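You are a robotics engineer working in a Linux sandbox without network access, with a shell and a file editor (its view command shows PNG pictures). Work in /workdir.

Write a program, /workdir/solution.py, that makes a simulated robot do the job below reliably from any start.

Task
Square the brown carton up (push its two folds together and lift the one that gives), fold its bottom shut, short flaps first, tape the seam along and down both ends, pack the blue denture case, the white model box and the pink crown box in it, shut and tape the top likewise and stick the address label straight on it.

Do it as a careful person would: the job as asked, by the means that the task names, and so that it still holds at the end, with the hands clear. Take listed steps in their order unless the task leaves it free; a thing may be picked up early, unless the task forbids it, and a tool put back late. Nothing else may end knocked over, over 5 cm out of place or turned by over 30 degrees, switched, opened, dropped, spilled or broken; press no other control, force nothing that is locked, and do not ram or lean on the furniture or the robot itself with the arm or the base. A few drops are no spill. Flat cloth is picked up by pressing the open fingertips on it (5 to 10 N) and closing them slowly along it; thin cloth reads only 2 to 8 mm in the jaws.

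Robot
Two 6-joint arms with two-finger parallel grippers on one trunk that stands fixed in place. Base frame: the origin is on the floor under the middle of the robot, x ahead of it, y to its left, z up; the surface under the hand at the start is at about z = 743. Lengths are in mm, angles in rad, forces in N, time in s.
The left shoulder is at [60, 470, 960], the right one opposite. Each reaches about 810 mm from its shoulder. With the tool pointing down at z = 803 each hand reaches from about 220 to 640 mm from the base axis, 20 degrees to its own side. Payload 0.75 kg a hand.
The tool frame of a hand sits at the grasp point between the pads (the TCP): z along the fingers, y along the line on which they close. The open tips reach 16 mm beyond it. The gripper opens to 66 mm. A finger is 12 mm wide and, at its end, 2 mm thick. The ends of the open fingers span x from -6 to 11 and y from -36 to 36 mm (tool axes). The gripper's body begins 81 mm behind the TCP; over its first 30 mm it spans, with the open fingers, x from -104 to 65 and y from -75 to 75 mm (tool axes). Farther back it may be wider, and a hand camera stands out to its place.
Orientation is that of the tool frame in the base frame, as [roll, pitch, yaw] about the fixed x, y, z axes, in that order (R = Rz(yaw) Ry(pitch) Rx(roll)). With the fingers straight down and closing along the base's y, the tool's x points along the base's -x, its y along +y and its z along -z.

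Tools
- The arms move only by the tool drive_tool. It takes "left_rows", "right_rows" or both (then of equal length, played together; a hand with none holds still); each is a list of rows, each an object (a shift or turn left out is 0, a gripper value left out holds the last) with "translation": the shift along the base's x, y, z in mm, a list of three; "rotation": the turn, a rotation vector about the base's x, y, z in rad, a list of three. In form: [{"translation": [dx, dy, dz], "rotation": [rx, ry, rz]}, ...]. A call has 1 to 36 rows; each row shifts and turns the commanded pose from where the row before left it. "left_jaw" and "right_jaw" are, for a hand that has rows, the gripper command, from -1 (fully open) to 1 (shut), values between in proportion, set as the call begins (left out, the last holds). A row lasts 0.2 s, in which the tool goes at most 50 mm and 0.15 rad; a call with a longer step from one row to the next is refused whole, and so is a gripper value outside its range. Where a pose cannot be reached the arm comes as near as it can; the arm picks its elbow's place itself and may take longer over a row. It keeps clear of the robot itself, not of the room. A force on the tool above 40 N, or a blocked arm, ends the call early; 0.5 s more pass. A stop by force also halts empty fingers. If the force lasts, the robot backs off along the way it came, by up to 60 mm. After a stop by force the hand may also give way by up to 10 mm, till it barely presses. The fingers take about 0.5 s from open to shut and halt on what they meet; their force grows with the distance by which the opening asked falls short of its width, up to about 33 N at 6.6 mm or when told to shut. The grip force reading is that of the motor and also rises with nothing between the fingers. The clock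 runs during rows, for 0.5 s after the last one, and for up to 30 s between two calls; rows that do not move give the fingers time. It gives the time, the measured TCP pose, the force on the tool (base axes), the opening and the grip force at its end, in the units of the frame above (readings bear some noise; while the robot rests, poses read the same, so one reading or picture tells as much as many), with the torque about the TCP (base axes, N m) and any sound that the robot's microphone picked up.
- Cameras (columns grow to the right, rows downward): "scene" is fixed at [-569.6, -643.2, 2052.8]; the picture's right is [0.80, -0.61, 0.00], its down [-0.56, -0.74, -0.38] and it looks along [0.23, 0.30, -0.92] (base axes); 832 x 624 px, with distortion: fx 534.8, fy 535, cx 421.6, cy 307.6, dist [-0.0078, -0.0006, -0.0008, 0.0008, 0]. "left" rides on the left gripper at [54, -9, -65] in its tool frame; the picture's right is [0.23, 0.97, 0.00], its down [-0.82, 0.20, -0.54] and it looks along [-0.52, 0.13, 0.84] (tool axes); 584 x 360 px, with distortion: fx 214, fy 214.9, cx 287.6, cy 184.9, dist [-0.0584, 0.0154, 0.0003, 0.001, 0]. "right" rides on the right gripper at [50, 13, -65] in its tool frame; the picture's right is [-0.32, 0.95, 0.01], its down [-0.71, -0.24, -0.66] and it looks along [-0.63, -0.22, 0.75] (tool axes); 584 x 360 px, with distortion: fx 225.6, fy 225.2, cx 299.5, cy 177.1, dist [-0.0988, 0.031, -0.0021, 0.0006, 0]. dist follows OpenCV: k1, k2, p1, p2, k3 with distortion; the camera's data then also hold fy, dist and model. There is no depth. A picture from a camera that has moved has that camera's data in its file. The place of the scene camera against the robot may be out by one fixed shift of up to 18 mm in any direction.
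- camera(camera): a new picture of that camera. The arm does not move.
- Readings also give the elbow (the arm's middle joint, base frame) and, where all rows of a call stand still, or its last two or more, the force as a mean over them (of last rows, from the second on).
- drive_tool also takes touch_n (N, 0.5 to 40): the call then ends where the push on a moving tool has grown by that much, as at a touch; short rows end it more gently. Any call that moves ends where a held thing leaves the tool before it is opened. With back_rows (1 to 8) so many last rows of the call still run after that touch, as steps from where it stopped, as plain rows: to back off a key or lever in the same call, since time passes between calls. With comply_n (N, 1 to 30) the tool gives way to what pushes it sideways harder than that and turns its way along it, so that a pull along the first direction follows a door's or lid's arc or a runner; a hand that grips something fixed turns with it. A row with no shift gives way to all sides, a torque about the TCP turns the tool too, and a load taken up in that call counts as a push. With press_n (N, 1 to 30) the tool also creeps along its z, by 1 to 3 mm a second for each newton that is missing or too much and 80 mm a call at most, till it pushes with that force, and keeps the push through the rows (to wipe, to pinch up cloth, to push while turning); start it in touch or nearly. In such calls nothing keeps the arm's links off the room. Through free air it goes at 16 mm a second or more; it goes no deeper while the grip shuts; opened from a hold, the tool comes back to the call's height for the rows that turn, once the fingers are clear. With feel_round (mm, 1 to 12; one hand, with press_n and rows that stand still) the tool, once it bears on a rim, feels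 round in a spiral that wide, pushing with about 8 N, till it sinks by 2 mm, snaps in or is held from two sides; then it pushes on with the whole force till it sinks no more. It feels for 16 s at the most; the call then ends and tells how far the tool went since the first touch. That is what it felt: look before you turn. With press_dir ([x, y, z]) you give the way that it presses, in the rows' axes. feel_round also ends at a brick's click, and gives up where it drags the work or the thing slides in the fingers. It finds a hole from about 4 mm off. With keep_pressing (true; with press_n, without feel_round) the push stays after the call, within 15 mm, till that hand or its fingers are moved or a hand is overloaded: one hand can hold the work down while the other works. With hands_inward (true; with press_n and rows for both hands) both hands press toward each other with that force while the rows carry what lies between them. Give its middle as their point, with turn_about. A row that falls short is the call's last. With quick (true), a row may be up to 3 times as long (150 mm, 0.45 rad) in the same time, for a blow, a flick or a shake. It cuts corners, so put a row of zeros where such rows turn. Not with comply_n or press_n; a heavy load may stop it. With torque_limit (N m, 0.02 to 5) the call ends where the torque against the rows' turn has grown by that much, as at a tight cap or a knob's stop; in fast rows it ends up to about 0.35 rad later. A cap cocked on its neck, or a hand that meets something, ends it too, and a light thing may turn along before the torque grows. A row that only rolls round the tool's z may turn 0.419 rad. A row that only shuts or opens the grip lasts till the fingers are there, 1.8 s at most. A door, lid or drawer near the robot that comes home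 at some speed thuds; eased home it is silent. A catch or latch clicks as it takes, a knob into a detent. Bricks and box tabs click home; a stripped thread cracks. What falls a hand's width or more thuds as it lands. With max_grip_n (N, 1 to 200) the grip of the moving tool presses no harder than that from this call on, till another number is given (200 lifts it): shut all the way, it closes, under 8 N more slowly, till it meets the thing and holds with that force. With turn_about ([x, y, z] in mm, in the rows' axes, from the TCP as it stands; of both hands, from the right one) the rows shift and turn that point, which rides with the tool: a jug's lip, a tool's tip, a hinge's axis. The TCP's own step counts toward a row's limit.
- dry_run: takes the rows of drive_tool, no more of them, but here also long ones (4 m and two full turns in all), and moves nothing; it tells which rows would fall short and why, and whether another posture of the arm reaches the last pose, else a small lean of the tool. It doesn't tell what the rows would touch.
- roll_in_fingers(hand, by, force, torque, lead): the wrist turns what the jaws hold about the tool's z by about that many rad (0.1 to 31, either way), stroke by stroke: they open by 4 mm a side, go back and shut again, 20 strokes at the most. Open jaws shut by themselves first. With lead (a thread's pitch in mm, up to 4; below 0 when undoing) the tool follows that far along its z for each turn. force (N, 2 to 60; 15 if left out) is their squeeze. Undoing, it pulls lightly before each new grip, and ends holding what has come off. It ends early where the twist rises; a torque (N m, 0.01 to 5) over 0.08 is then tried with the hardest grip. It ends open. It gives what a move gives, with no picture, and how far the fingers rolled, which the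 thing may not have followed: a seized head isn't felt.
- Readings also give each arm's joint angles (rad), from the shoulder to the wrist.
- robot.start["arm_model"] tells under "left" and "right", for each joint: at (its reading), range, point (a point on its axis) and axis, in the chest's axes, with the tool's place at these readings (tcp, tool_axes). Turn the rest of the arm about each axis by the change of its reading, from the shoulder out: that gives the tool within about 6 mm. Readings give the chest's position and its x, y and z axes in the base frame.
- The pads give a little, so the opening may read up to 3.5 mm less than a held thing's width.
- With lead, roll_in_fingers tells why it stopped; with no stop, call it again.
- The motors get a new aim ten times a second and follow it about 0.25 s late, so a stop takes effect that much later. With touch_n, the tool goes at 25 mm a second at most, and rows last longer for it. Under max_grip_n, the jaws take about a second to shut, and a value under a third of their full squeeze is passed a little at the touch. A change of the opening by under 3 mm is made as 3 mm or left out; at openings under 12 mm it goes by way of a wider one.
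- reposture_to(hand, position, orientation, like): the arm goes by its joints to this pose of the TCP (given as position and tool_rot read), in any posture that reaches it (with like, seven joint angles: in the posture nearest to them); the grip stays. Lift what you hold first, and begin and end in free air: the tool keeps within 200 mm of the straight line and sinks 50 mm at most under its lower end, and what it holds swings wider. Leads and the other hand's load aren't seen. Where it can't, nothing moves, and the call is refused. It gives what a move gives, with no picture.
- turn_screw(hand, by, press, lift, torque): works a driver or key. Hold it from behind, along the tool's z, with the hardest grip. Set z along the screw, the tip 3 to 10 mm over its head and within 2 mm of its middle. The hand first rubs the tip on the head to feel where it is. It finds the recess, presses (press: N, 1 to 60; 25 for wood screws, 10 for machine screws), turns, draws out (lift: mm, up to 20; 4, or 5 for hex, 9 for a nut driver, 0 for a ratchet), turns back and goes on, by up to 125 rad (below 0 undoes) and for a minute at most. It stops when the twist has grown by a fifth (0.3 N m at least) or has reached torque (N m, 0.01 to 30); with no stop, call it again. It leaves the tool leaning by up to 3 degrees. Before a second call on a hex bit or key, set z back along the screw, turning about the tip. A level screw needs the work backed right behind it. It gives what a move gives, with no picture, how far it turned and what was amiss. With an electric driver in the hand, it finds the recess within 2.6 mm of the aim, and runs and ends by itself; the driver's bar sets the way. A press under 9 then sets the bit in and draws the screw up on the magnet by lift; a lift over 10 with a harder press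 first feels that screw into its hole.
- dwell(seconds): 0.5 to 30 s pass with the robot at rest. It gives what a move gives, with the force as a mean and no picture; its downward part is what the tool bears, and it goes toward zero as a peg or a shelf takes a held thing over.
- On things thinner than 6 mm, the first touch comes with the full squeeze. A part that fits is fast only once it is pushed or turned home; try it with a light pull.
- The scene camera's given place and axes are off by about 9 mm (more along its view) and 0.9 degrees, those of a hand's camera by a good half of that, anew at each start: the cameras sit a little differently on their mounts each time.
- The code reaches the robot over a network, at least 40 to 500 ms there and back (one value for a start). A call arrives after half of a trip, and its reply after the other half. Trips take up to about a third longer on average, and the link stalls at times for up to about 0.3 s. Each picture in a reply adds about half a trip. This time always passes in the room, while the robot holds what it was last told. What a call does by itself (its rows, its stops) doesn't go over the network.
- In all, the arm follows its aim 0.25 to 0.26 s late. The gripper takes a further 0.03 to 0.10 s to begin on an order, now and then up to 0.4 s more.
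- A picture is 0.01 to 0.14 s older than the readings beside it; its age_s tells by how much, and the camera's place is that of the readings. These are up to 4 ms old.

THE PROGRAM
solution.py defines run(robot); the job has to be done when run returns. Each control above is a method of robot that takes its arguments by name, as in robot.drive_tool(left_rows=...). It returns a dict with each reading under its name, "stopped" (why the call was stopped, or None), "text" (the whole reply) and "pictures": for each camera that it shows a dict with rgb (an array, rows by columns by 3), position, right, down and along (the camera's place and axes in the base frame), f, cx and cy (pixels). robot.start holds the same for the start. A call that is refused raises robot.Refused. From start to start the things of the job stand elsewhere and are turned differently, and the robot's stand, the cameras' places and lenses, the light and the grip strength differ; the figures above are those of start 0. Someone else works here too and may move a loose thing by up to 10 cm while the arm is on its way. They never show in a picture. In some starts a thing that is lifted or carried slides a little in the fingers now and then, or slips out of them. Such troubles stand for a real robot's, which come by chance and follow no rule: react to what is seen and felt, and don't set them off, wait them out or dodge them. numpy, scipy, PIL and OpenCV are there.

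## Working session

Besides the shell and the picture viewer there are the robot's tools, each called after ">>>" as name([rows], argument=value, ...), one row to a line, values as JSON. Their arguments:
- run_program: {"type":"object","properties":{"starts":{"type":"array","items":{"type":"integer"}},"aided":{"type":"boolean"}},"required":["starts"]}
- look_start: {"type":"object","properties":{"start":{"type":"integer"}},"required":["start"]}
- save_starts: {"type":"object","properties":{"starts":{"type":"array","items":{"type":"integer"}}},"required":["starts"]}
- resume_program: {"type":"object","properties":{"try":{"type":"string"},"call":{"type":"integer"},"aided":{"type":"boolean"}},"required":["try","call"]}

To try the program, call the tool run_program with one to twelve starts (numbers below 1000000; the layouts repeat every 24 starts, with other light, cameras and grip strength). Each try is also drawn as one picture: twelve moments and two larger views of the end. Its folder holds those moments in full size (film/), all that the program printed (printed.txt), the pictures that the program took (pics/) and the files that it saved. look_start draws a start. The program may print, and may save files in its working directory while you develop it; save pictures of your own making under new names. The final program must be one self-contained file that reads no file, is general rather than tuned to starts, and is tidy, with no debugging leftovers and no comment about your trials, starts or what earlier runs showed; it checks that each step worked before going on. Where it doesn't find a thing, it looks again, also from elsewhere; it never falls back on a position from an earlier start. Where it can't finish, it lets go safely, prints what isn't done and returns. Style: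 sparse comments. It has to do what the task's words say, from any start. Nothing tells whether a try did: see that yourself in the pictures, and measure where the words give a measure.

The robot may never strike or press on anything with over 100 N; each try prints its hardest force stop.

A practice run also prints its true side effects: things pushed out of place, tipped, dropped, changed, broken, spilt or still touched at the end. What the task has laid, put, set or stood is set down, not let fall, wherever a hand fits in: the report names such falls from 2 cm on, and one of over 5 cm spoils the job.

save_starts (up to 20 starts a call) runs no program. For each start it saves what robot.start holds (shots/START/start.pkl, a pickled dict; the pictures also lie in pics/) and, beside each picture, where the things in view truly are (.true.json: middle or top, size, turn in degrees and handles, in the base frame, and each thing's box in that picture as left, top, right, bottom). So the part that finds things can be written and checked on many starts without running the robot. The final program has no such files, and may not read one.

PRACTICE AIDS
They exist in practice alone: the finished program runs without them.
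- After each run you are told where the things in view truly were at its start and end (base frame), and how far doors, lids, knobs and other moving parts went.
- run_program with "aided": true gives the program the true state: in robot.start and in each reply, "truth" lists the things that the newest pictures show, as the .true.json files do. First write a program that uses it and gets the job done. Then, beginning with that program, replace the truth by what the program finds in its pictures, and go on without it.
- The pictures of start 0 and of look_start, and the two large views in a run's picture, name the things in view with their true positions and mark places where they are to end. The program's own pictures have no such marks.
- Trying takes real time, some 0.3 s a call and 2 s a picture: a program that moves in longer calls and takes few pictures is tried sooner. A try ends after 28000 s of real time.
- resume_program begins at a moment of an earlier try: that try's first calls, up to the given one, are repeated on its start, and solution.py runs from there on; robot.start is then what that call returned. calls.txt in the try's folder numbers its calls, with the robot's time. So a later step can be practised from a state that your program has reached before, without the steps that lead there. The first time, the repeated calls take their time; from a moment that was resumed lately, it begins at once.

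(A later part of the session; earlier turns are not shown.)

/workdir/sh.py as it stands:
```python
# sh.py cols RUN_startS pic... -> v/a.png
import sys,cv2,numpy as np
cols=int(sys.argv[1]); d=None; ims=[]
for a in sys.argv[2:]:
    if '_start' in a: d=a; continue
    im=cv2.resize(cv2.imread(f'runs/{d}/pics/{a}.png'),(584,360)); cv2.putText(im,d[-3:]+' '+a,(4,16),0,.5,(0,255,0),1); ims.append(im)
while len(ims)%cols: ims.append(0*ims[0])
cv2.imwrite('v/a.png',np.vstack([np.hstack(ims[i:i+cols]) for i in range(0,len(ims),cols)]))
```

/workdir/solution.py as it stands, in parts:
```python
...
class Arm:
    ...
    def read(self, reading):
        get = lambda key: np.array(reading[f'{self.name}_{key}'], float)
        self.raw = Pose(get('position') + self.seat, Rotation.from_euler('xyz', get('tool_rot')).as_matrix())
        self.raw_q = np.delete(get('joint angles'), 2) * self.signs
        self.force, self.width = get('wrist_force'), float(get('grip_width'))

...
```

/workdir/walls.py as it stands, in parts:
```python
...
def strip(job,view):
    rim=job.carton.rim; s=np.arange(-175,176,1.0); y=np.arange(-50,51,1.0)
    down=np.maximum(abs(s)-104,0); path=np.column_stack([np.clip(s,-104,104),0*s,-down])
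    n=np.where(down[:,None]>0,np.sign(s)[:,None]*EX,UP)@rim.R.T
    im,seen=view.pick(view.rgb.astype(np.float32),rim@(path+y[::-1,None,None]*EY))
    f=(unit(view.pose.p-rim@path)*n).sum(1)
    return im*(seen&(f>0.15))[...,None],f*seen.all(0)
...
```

View /workdir/v/c1.png

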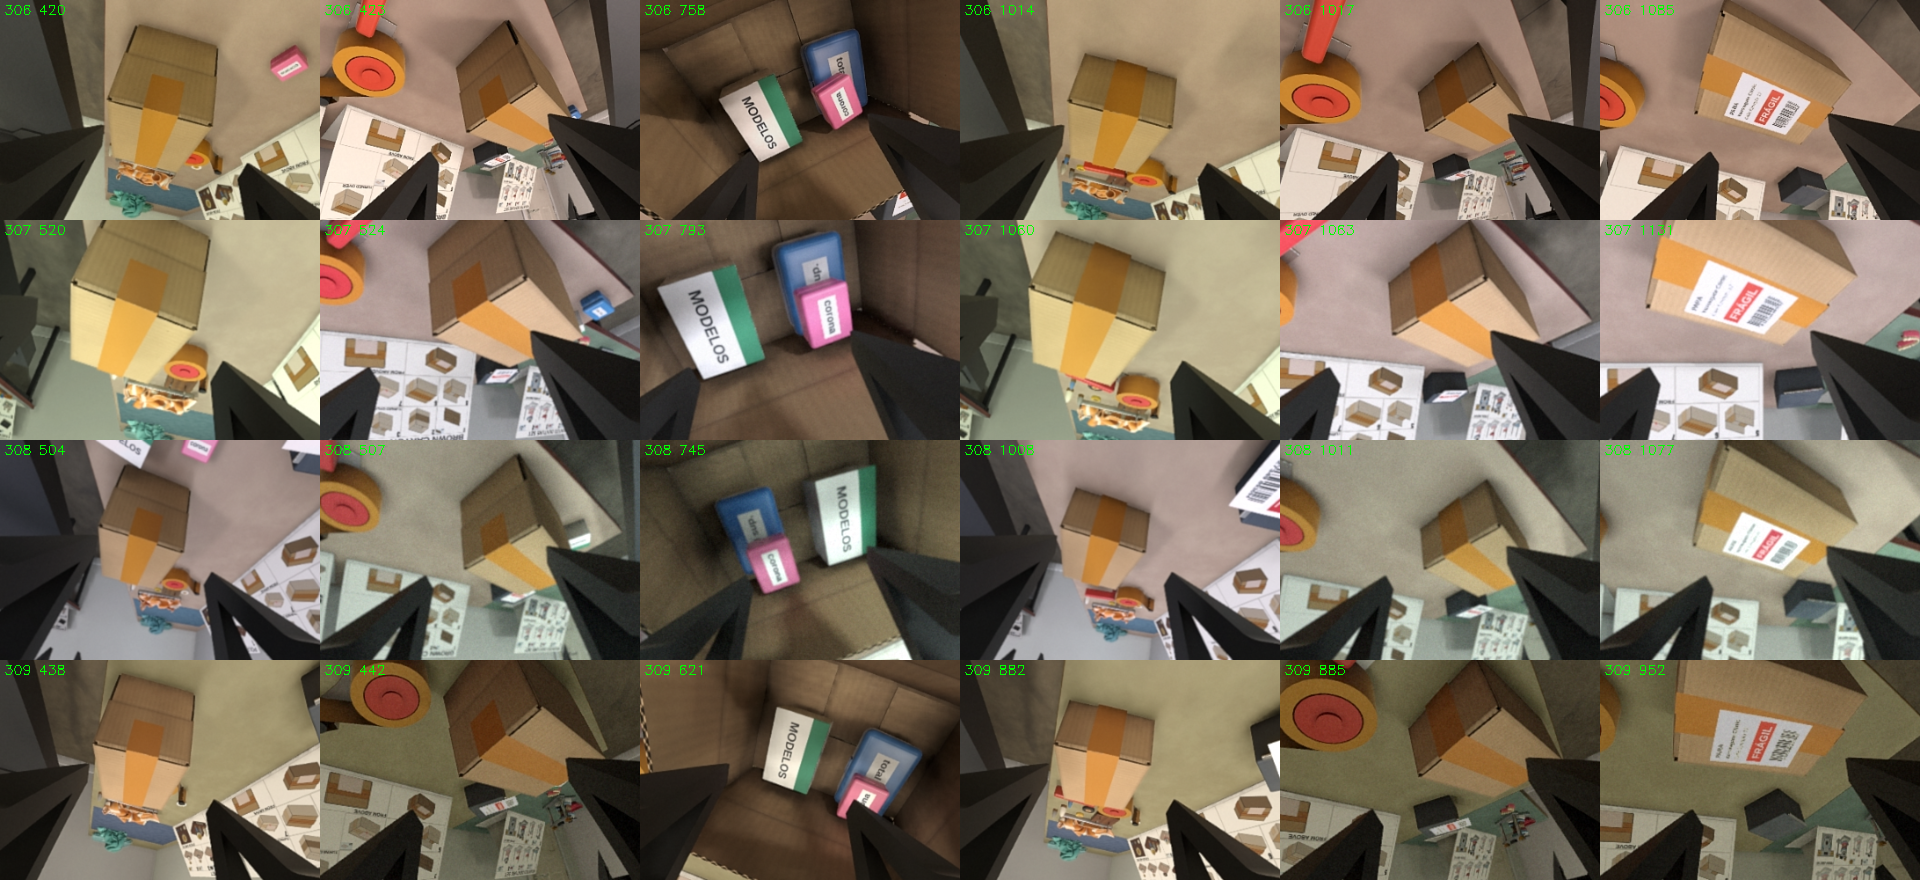

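View /workdir/v/c2.png

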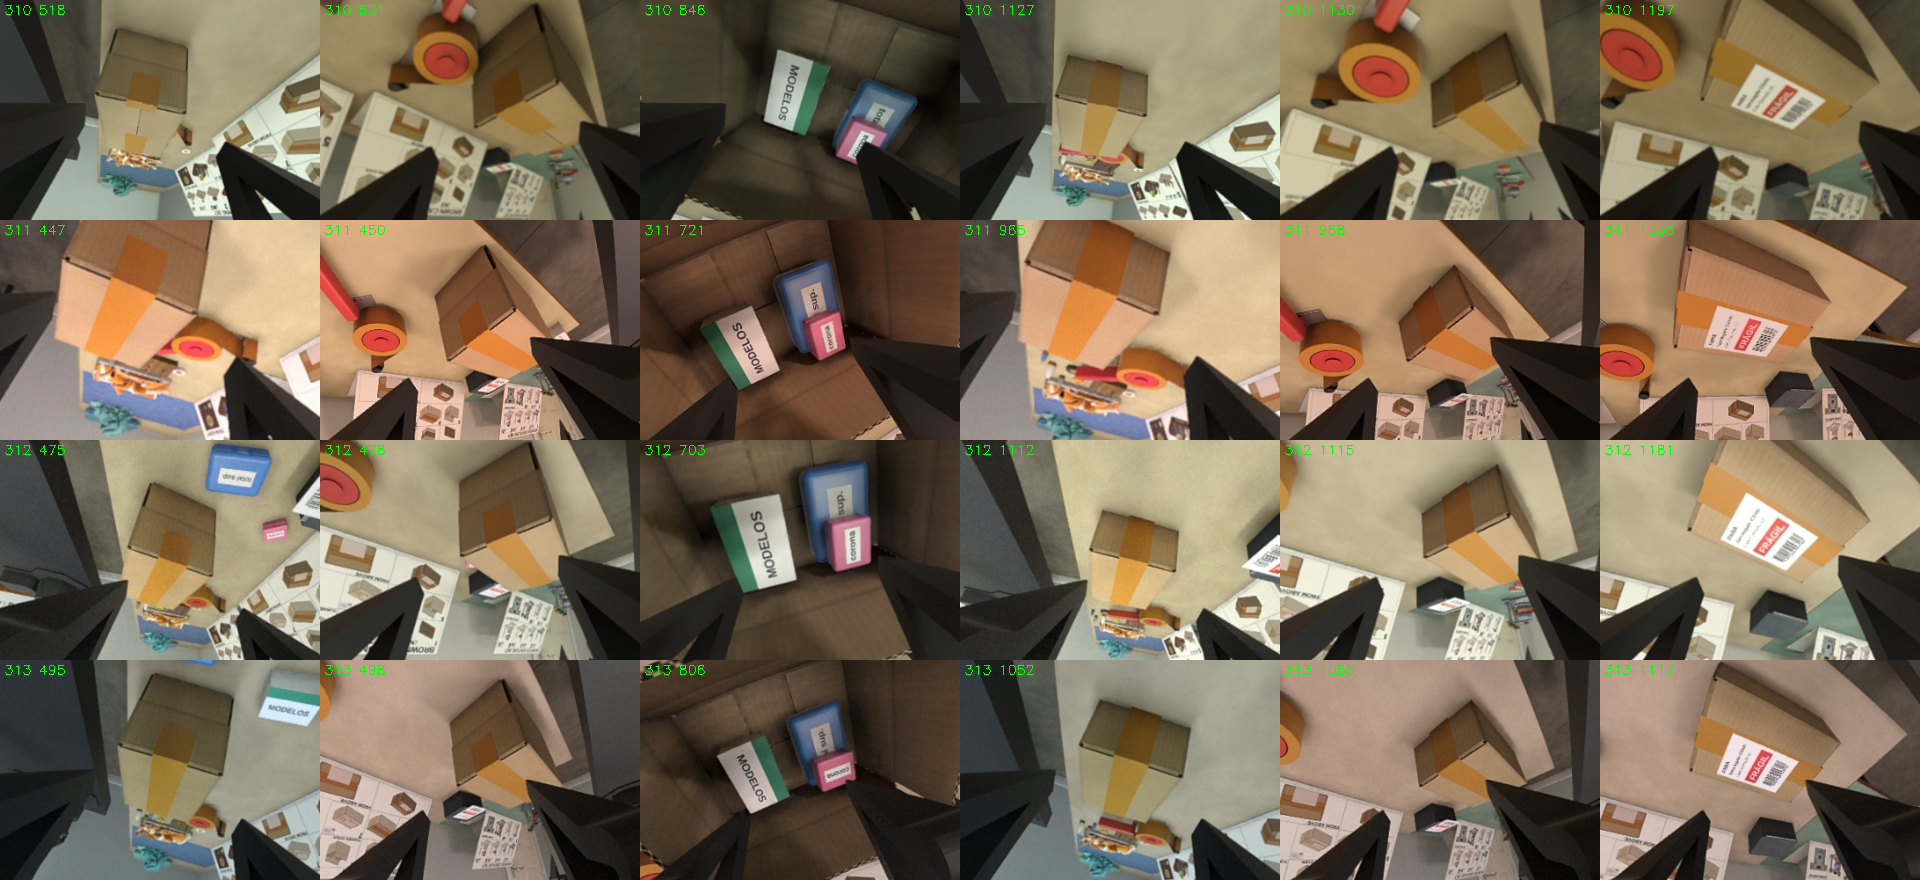

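View /workdir/v/c3.png

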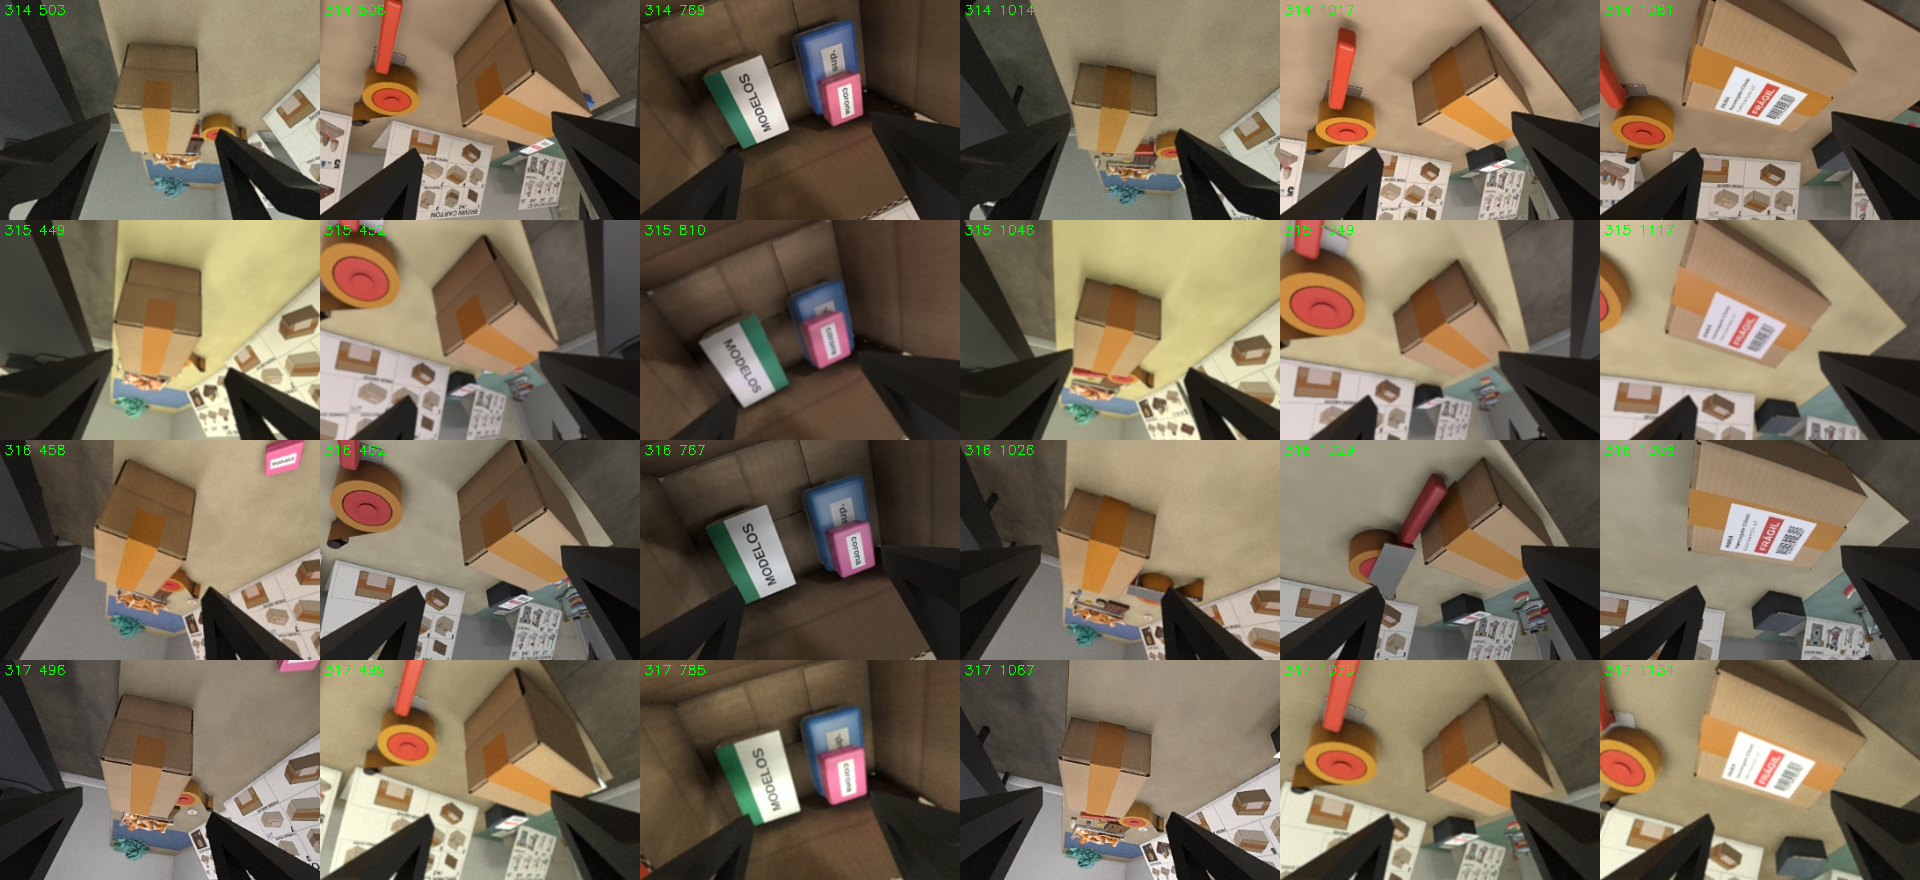

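```bash
cd /workdir && for s in 310 313 315; do echo $s; ls runs/115_start$s/pics | grep png | sort -n | awk -F_ '$1>145' | sed 's/_left.png/l/;s/_right.png/r/' | tr '\n' ' '; echo; done
```

```text
310
149l 150r 163l 164r 177l 178r 214l 215r 242l 243r 247l 248r 273l 274r 313l 314r 332l 333r 337r 340r 357l 360l 365l 368l 390l 393l 397l 401l 404l 408l 411l 467l 470l 476l 479l 486l 489l 506r 509r 514l 515r 518l 521r 525r 528r 544l 547l 553l 556l 562l 566l 572l 575l 579l 582l 607l 610l 627r 630r 634l 635r 638l 641r 667l 668r 672l 673r 699l 700r 704l 705r 709l 710r 716l 720l 741l 744l 749l 750r 755l 762l 763r 766l 769l 773l 774r 780l 786l 806l 809l 814l 815r 821l 824l 843l 846l 867l 868r 891l 892r 926l 927r 942l 943r 964l 965r 969r 972r 987l 990l 994l 997l 1020l 1023l 1026l 1030l 1033l 1039l 1042l 1048l 1051l 1055l 1059l 1080l 1083l 1089l 1092l 1098l 1101l 1116r 1119r 1123l 1124r 1127l 1130r 1134l 1137l 1141l 1150r 1153r 1161r 1164r 1191l 1192r 1196l 1197r 
313
146r 151l 152r 165l 166r 207l 208r 226l 227r 255l 256r 260l 261r 280l 281r 314l 315r 333l 334r 338r 341r 357l 361l 365l 368l 389l 393l 396l 400l 403l 410l 413l 417l 420l 441l 444l 451l 454l 460l 463l 482r 485r 491l 492r 495l 498r 501r 504r 508r 511r 526l 529l 535l 538l 545l 548l 565r 569r 595l 596r 600l 601r 628l 629r 633l 634r 638l 639r 645r 651r 673r 676r 683l 687l 707l 710l 716r 722l 723r 727l 730l 734l 735r 741r 747r 765r 768r 773l 774r 780r 786r 803r 806r 827l 828r 849l 850r 885l 886r 902l 903r 907r 910r 923l 926l 930l 933l 952l 955l 958l 962l 965l 971l 974l 979l 982l 1001l 1004l 1010l 1013l 1019l 1022l 1041r 1044r 1048l 1049r 1052l 1055r 1059l 1062l 1068l 1076r 1080r 1087r 1090r 1111l 1112r 1116l 1117r 
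315
147r 152l 153r 166l 167r 203l 204r 231l 232r 237l 238r 257l 258r 291l 292r 311l 312r 317r 320r 334l 337l 341l 344l 366l 369l 372l 376l 380l 384l 387l 419l 422l 438r 441r 445l 446r 449l 452r 480l 481r 485l 486r 512l 513r 517l 518r 523l 529l 548l 551l 555l 556r 562r 568r 588r 592r 598l 602l 621l 622r 627r 630r 634l 637l 642l 648l 656l 657r 661l 664l 669l 672l 697l 700l 704l 705r 711r 717r 742r 745r 751l 754l 770l 774l 778l 779r 784r 789r 807r 810r 827l 828r 849l 850r 884l 885r 901l 902r 906r 909r 921l 924l 928l 931l 949l 952l 955l 959l 962l 966l 969l 998l 1001l 1007l 1010l 1016l 1020l 1035r 1038r 1042l 1043r 1046l 1049r 1053l 1056l 1060l 1073r 1077r 1084r 1087r 1111l 1112r 1116l 1117r 
```

```bash
cd /workdir && python3 sh.py 3 115_start310 634_left 638_left 641_right 115_start313 482_right 485_right 569_right 115_start315 602_left 621_left 627_right 634_left 637_left 661_left; python3 - <<'E'
import ast,re
s=open('solution.py').read(); ast.parse(s)
print(len(s.splitlines()), re.findall(r'\bopen\(|\btrace\(|truth|pickle|imwrite|imread',s))
print([l.strip() for l in s.splitlines() if '#' in l and '# ---' not in l])
E
```

```text
2523 ['trace(']
['rests = (29, 0, 0), (26, 180, 0), (55, -90, -21), (58, 90, -7)  # height, roll and pitch: flat or on edge', 'if self.tumbled:  # it may lean on something', 'box.decoy = Block(frame(self.label.x), (140, 110, 160))  # the label looks like a box that shows a blank face', 'leave(right)  # while the left hand still presses, or the carton follows the fingers', 'RAISING = (5, 15, 49), (5, 10, 25), (0, 0, 0), (-5, -15, -35), (25, 35, 55), (-25, -30, -35)  # the tilts of the hand', 'DRIFT = 5  # pressing on an end wall swings the gun sideways in the fingers', 'if right.lag[2] > 8 and start[0] < 0:  # the roller has gone over the edge',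 'beside = lambda x, z: [(x, z, max(self.floor + 58 - rim.p[2] - z, 0) / 4.1 - 82)]  # keeps the hand above low things']
```

View /workdir/v/a.png

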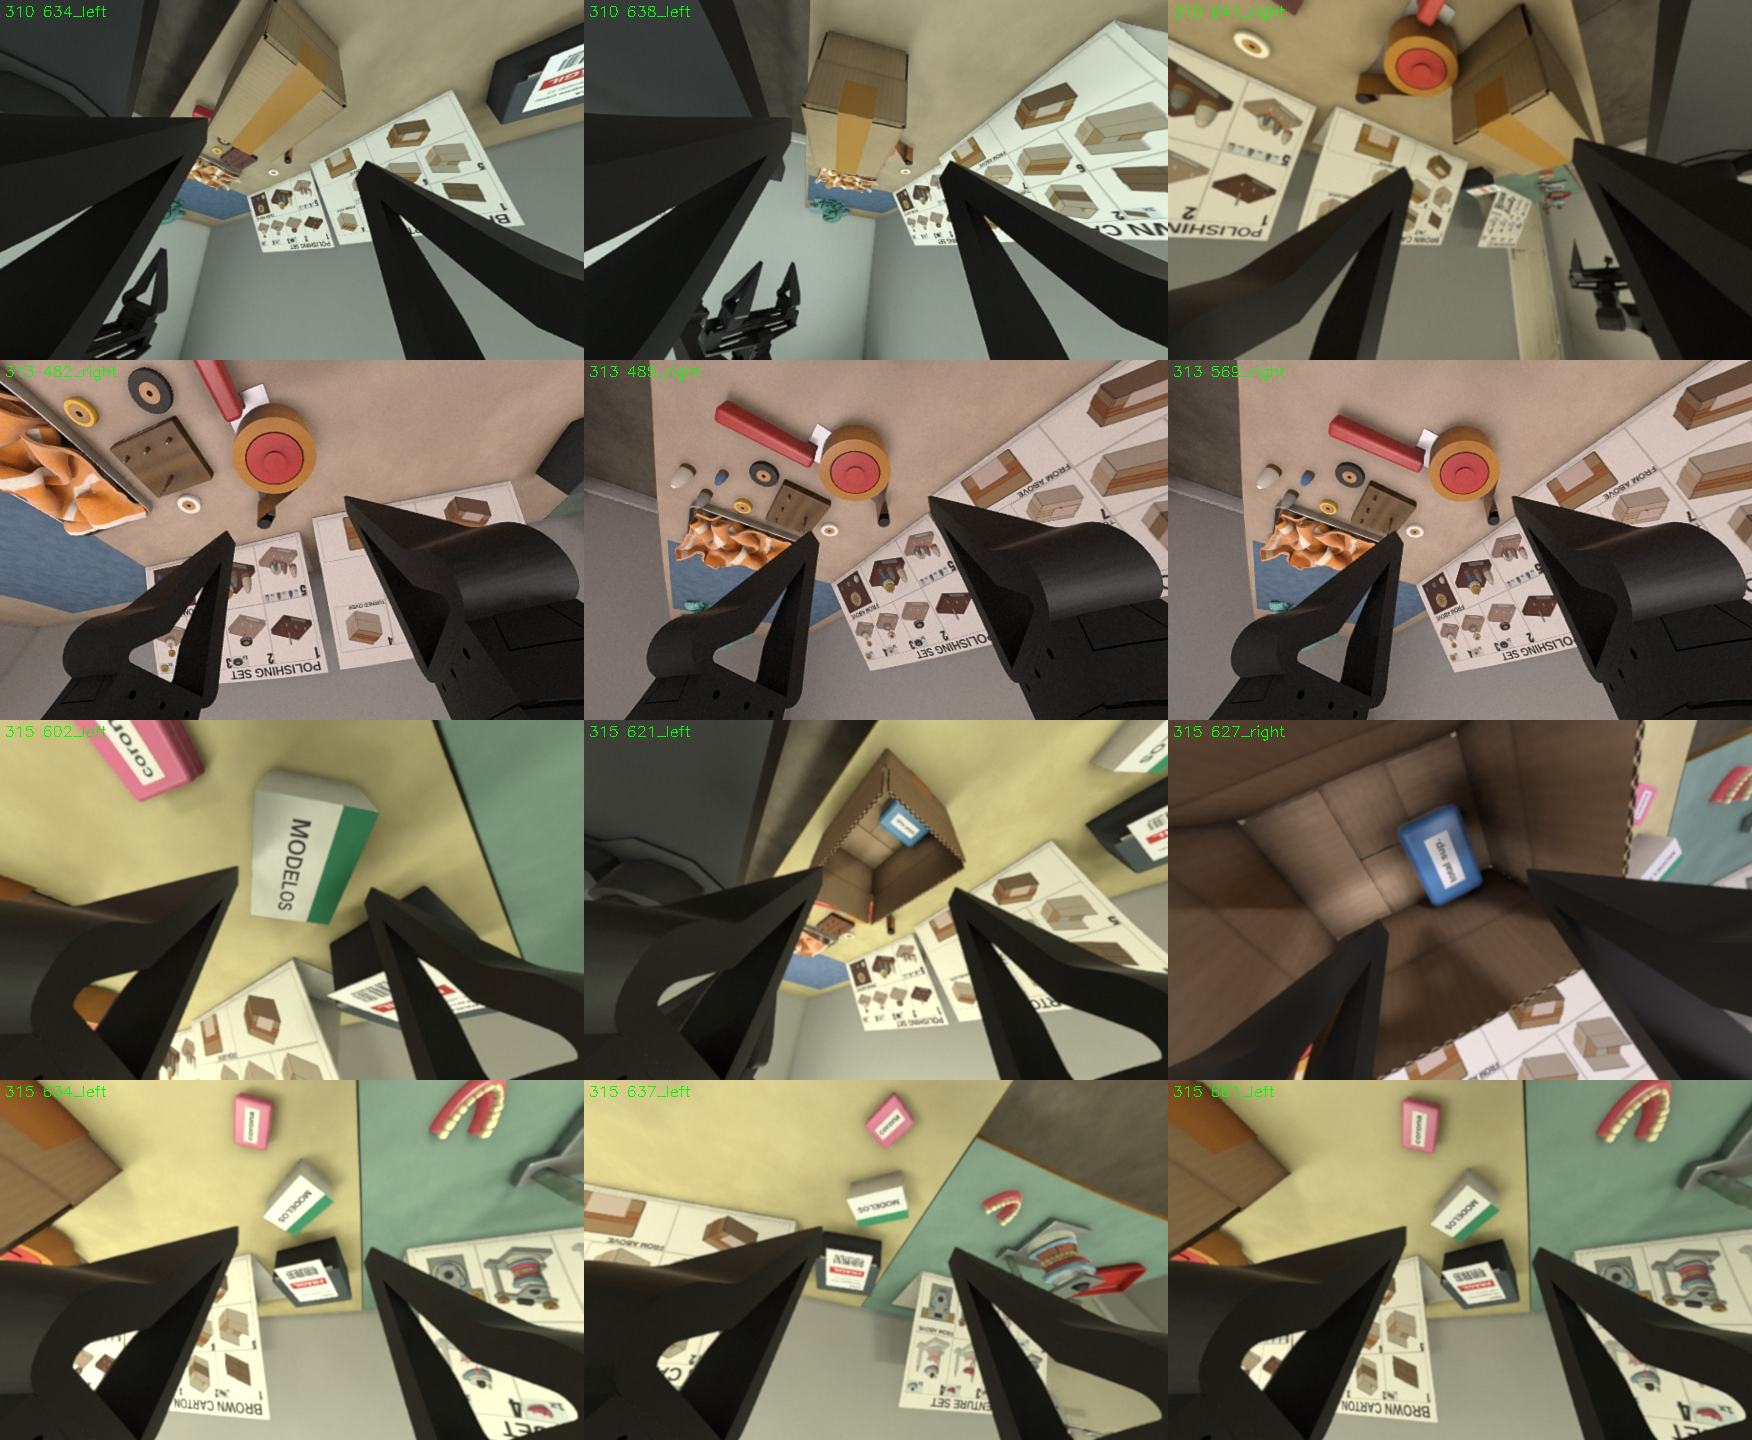

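```bash
cd /workdir && grep -n 'trace(' solution.py | cut -c1-150; cmp solution.py runs/115_start317/solution.py && echo "same file as in the last run"; python3 -m py_compile solution.py && echo compiles
```

```text
760:    return points[(np.bincount(point, norm(miss, axis=1) < 1) >= 3) & (np.trace(doubt, axis1=1, axis2=2) < 60)]
same file as in the last run
compiles
```

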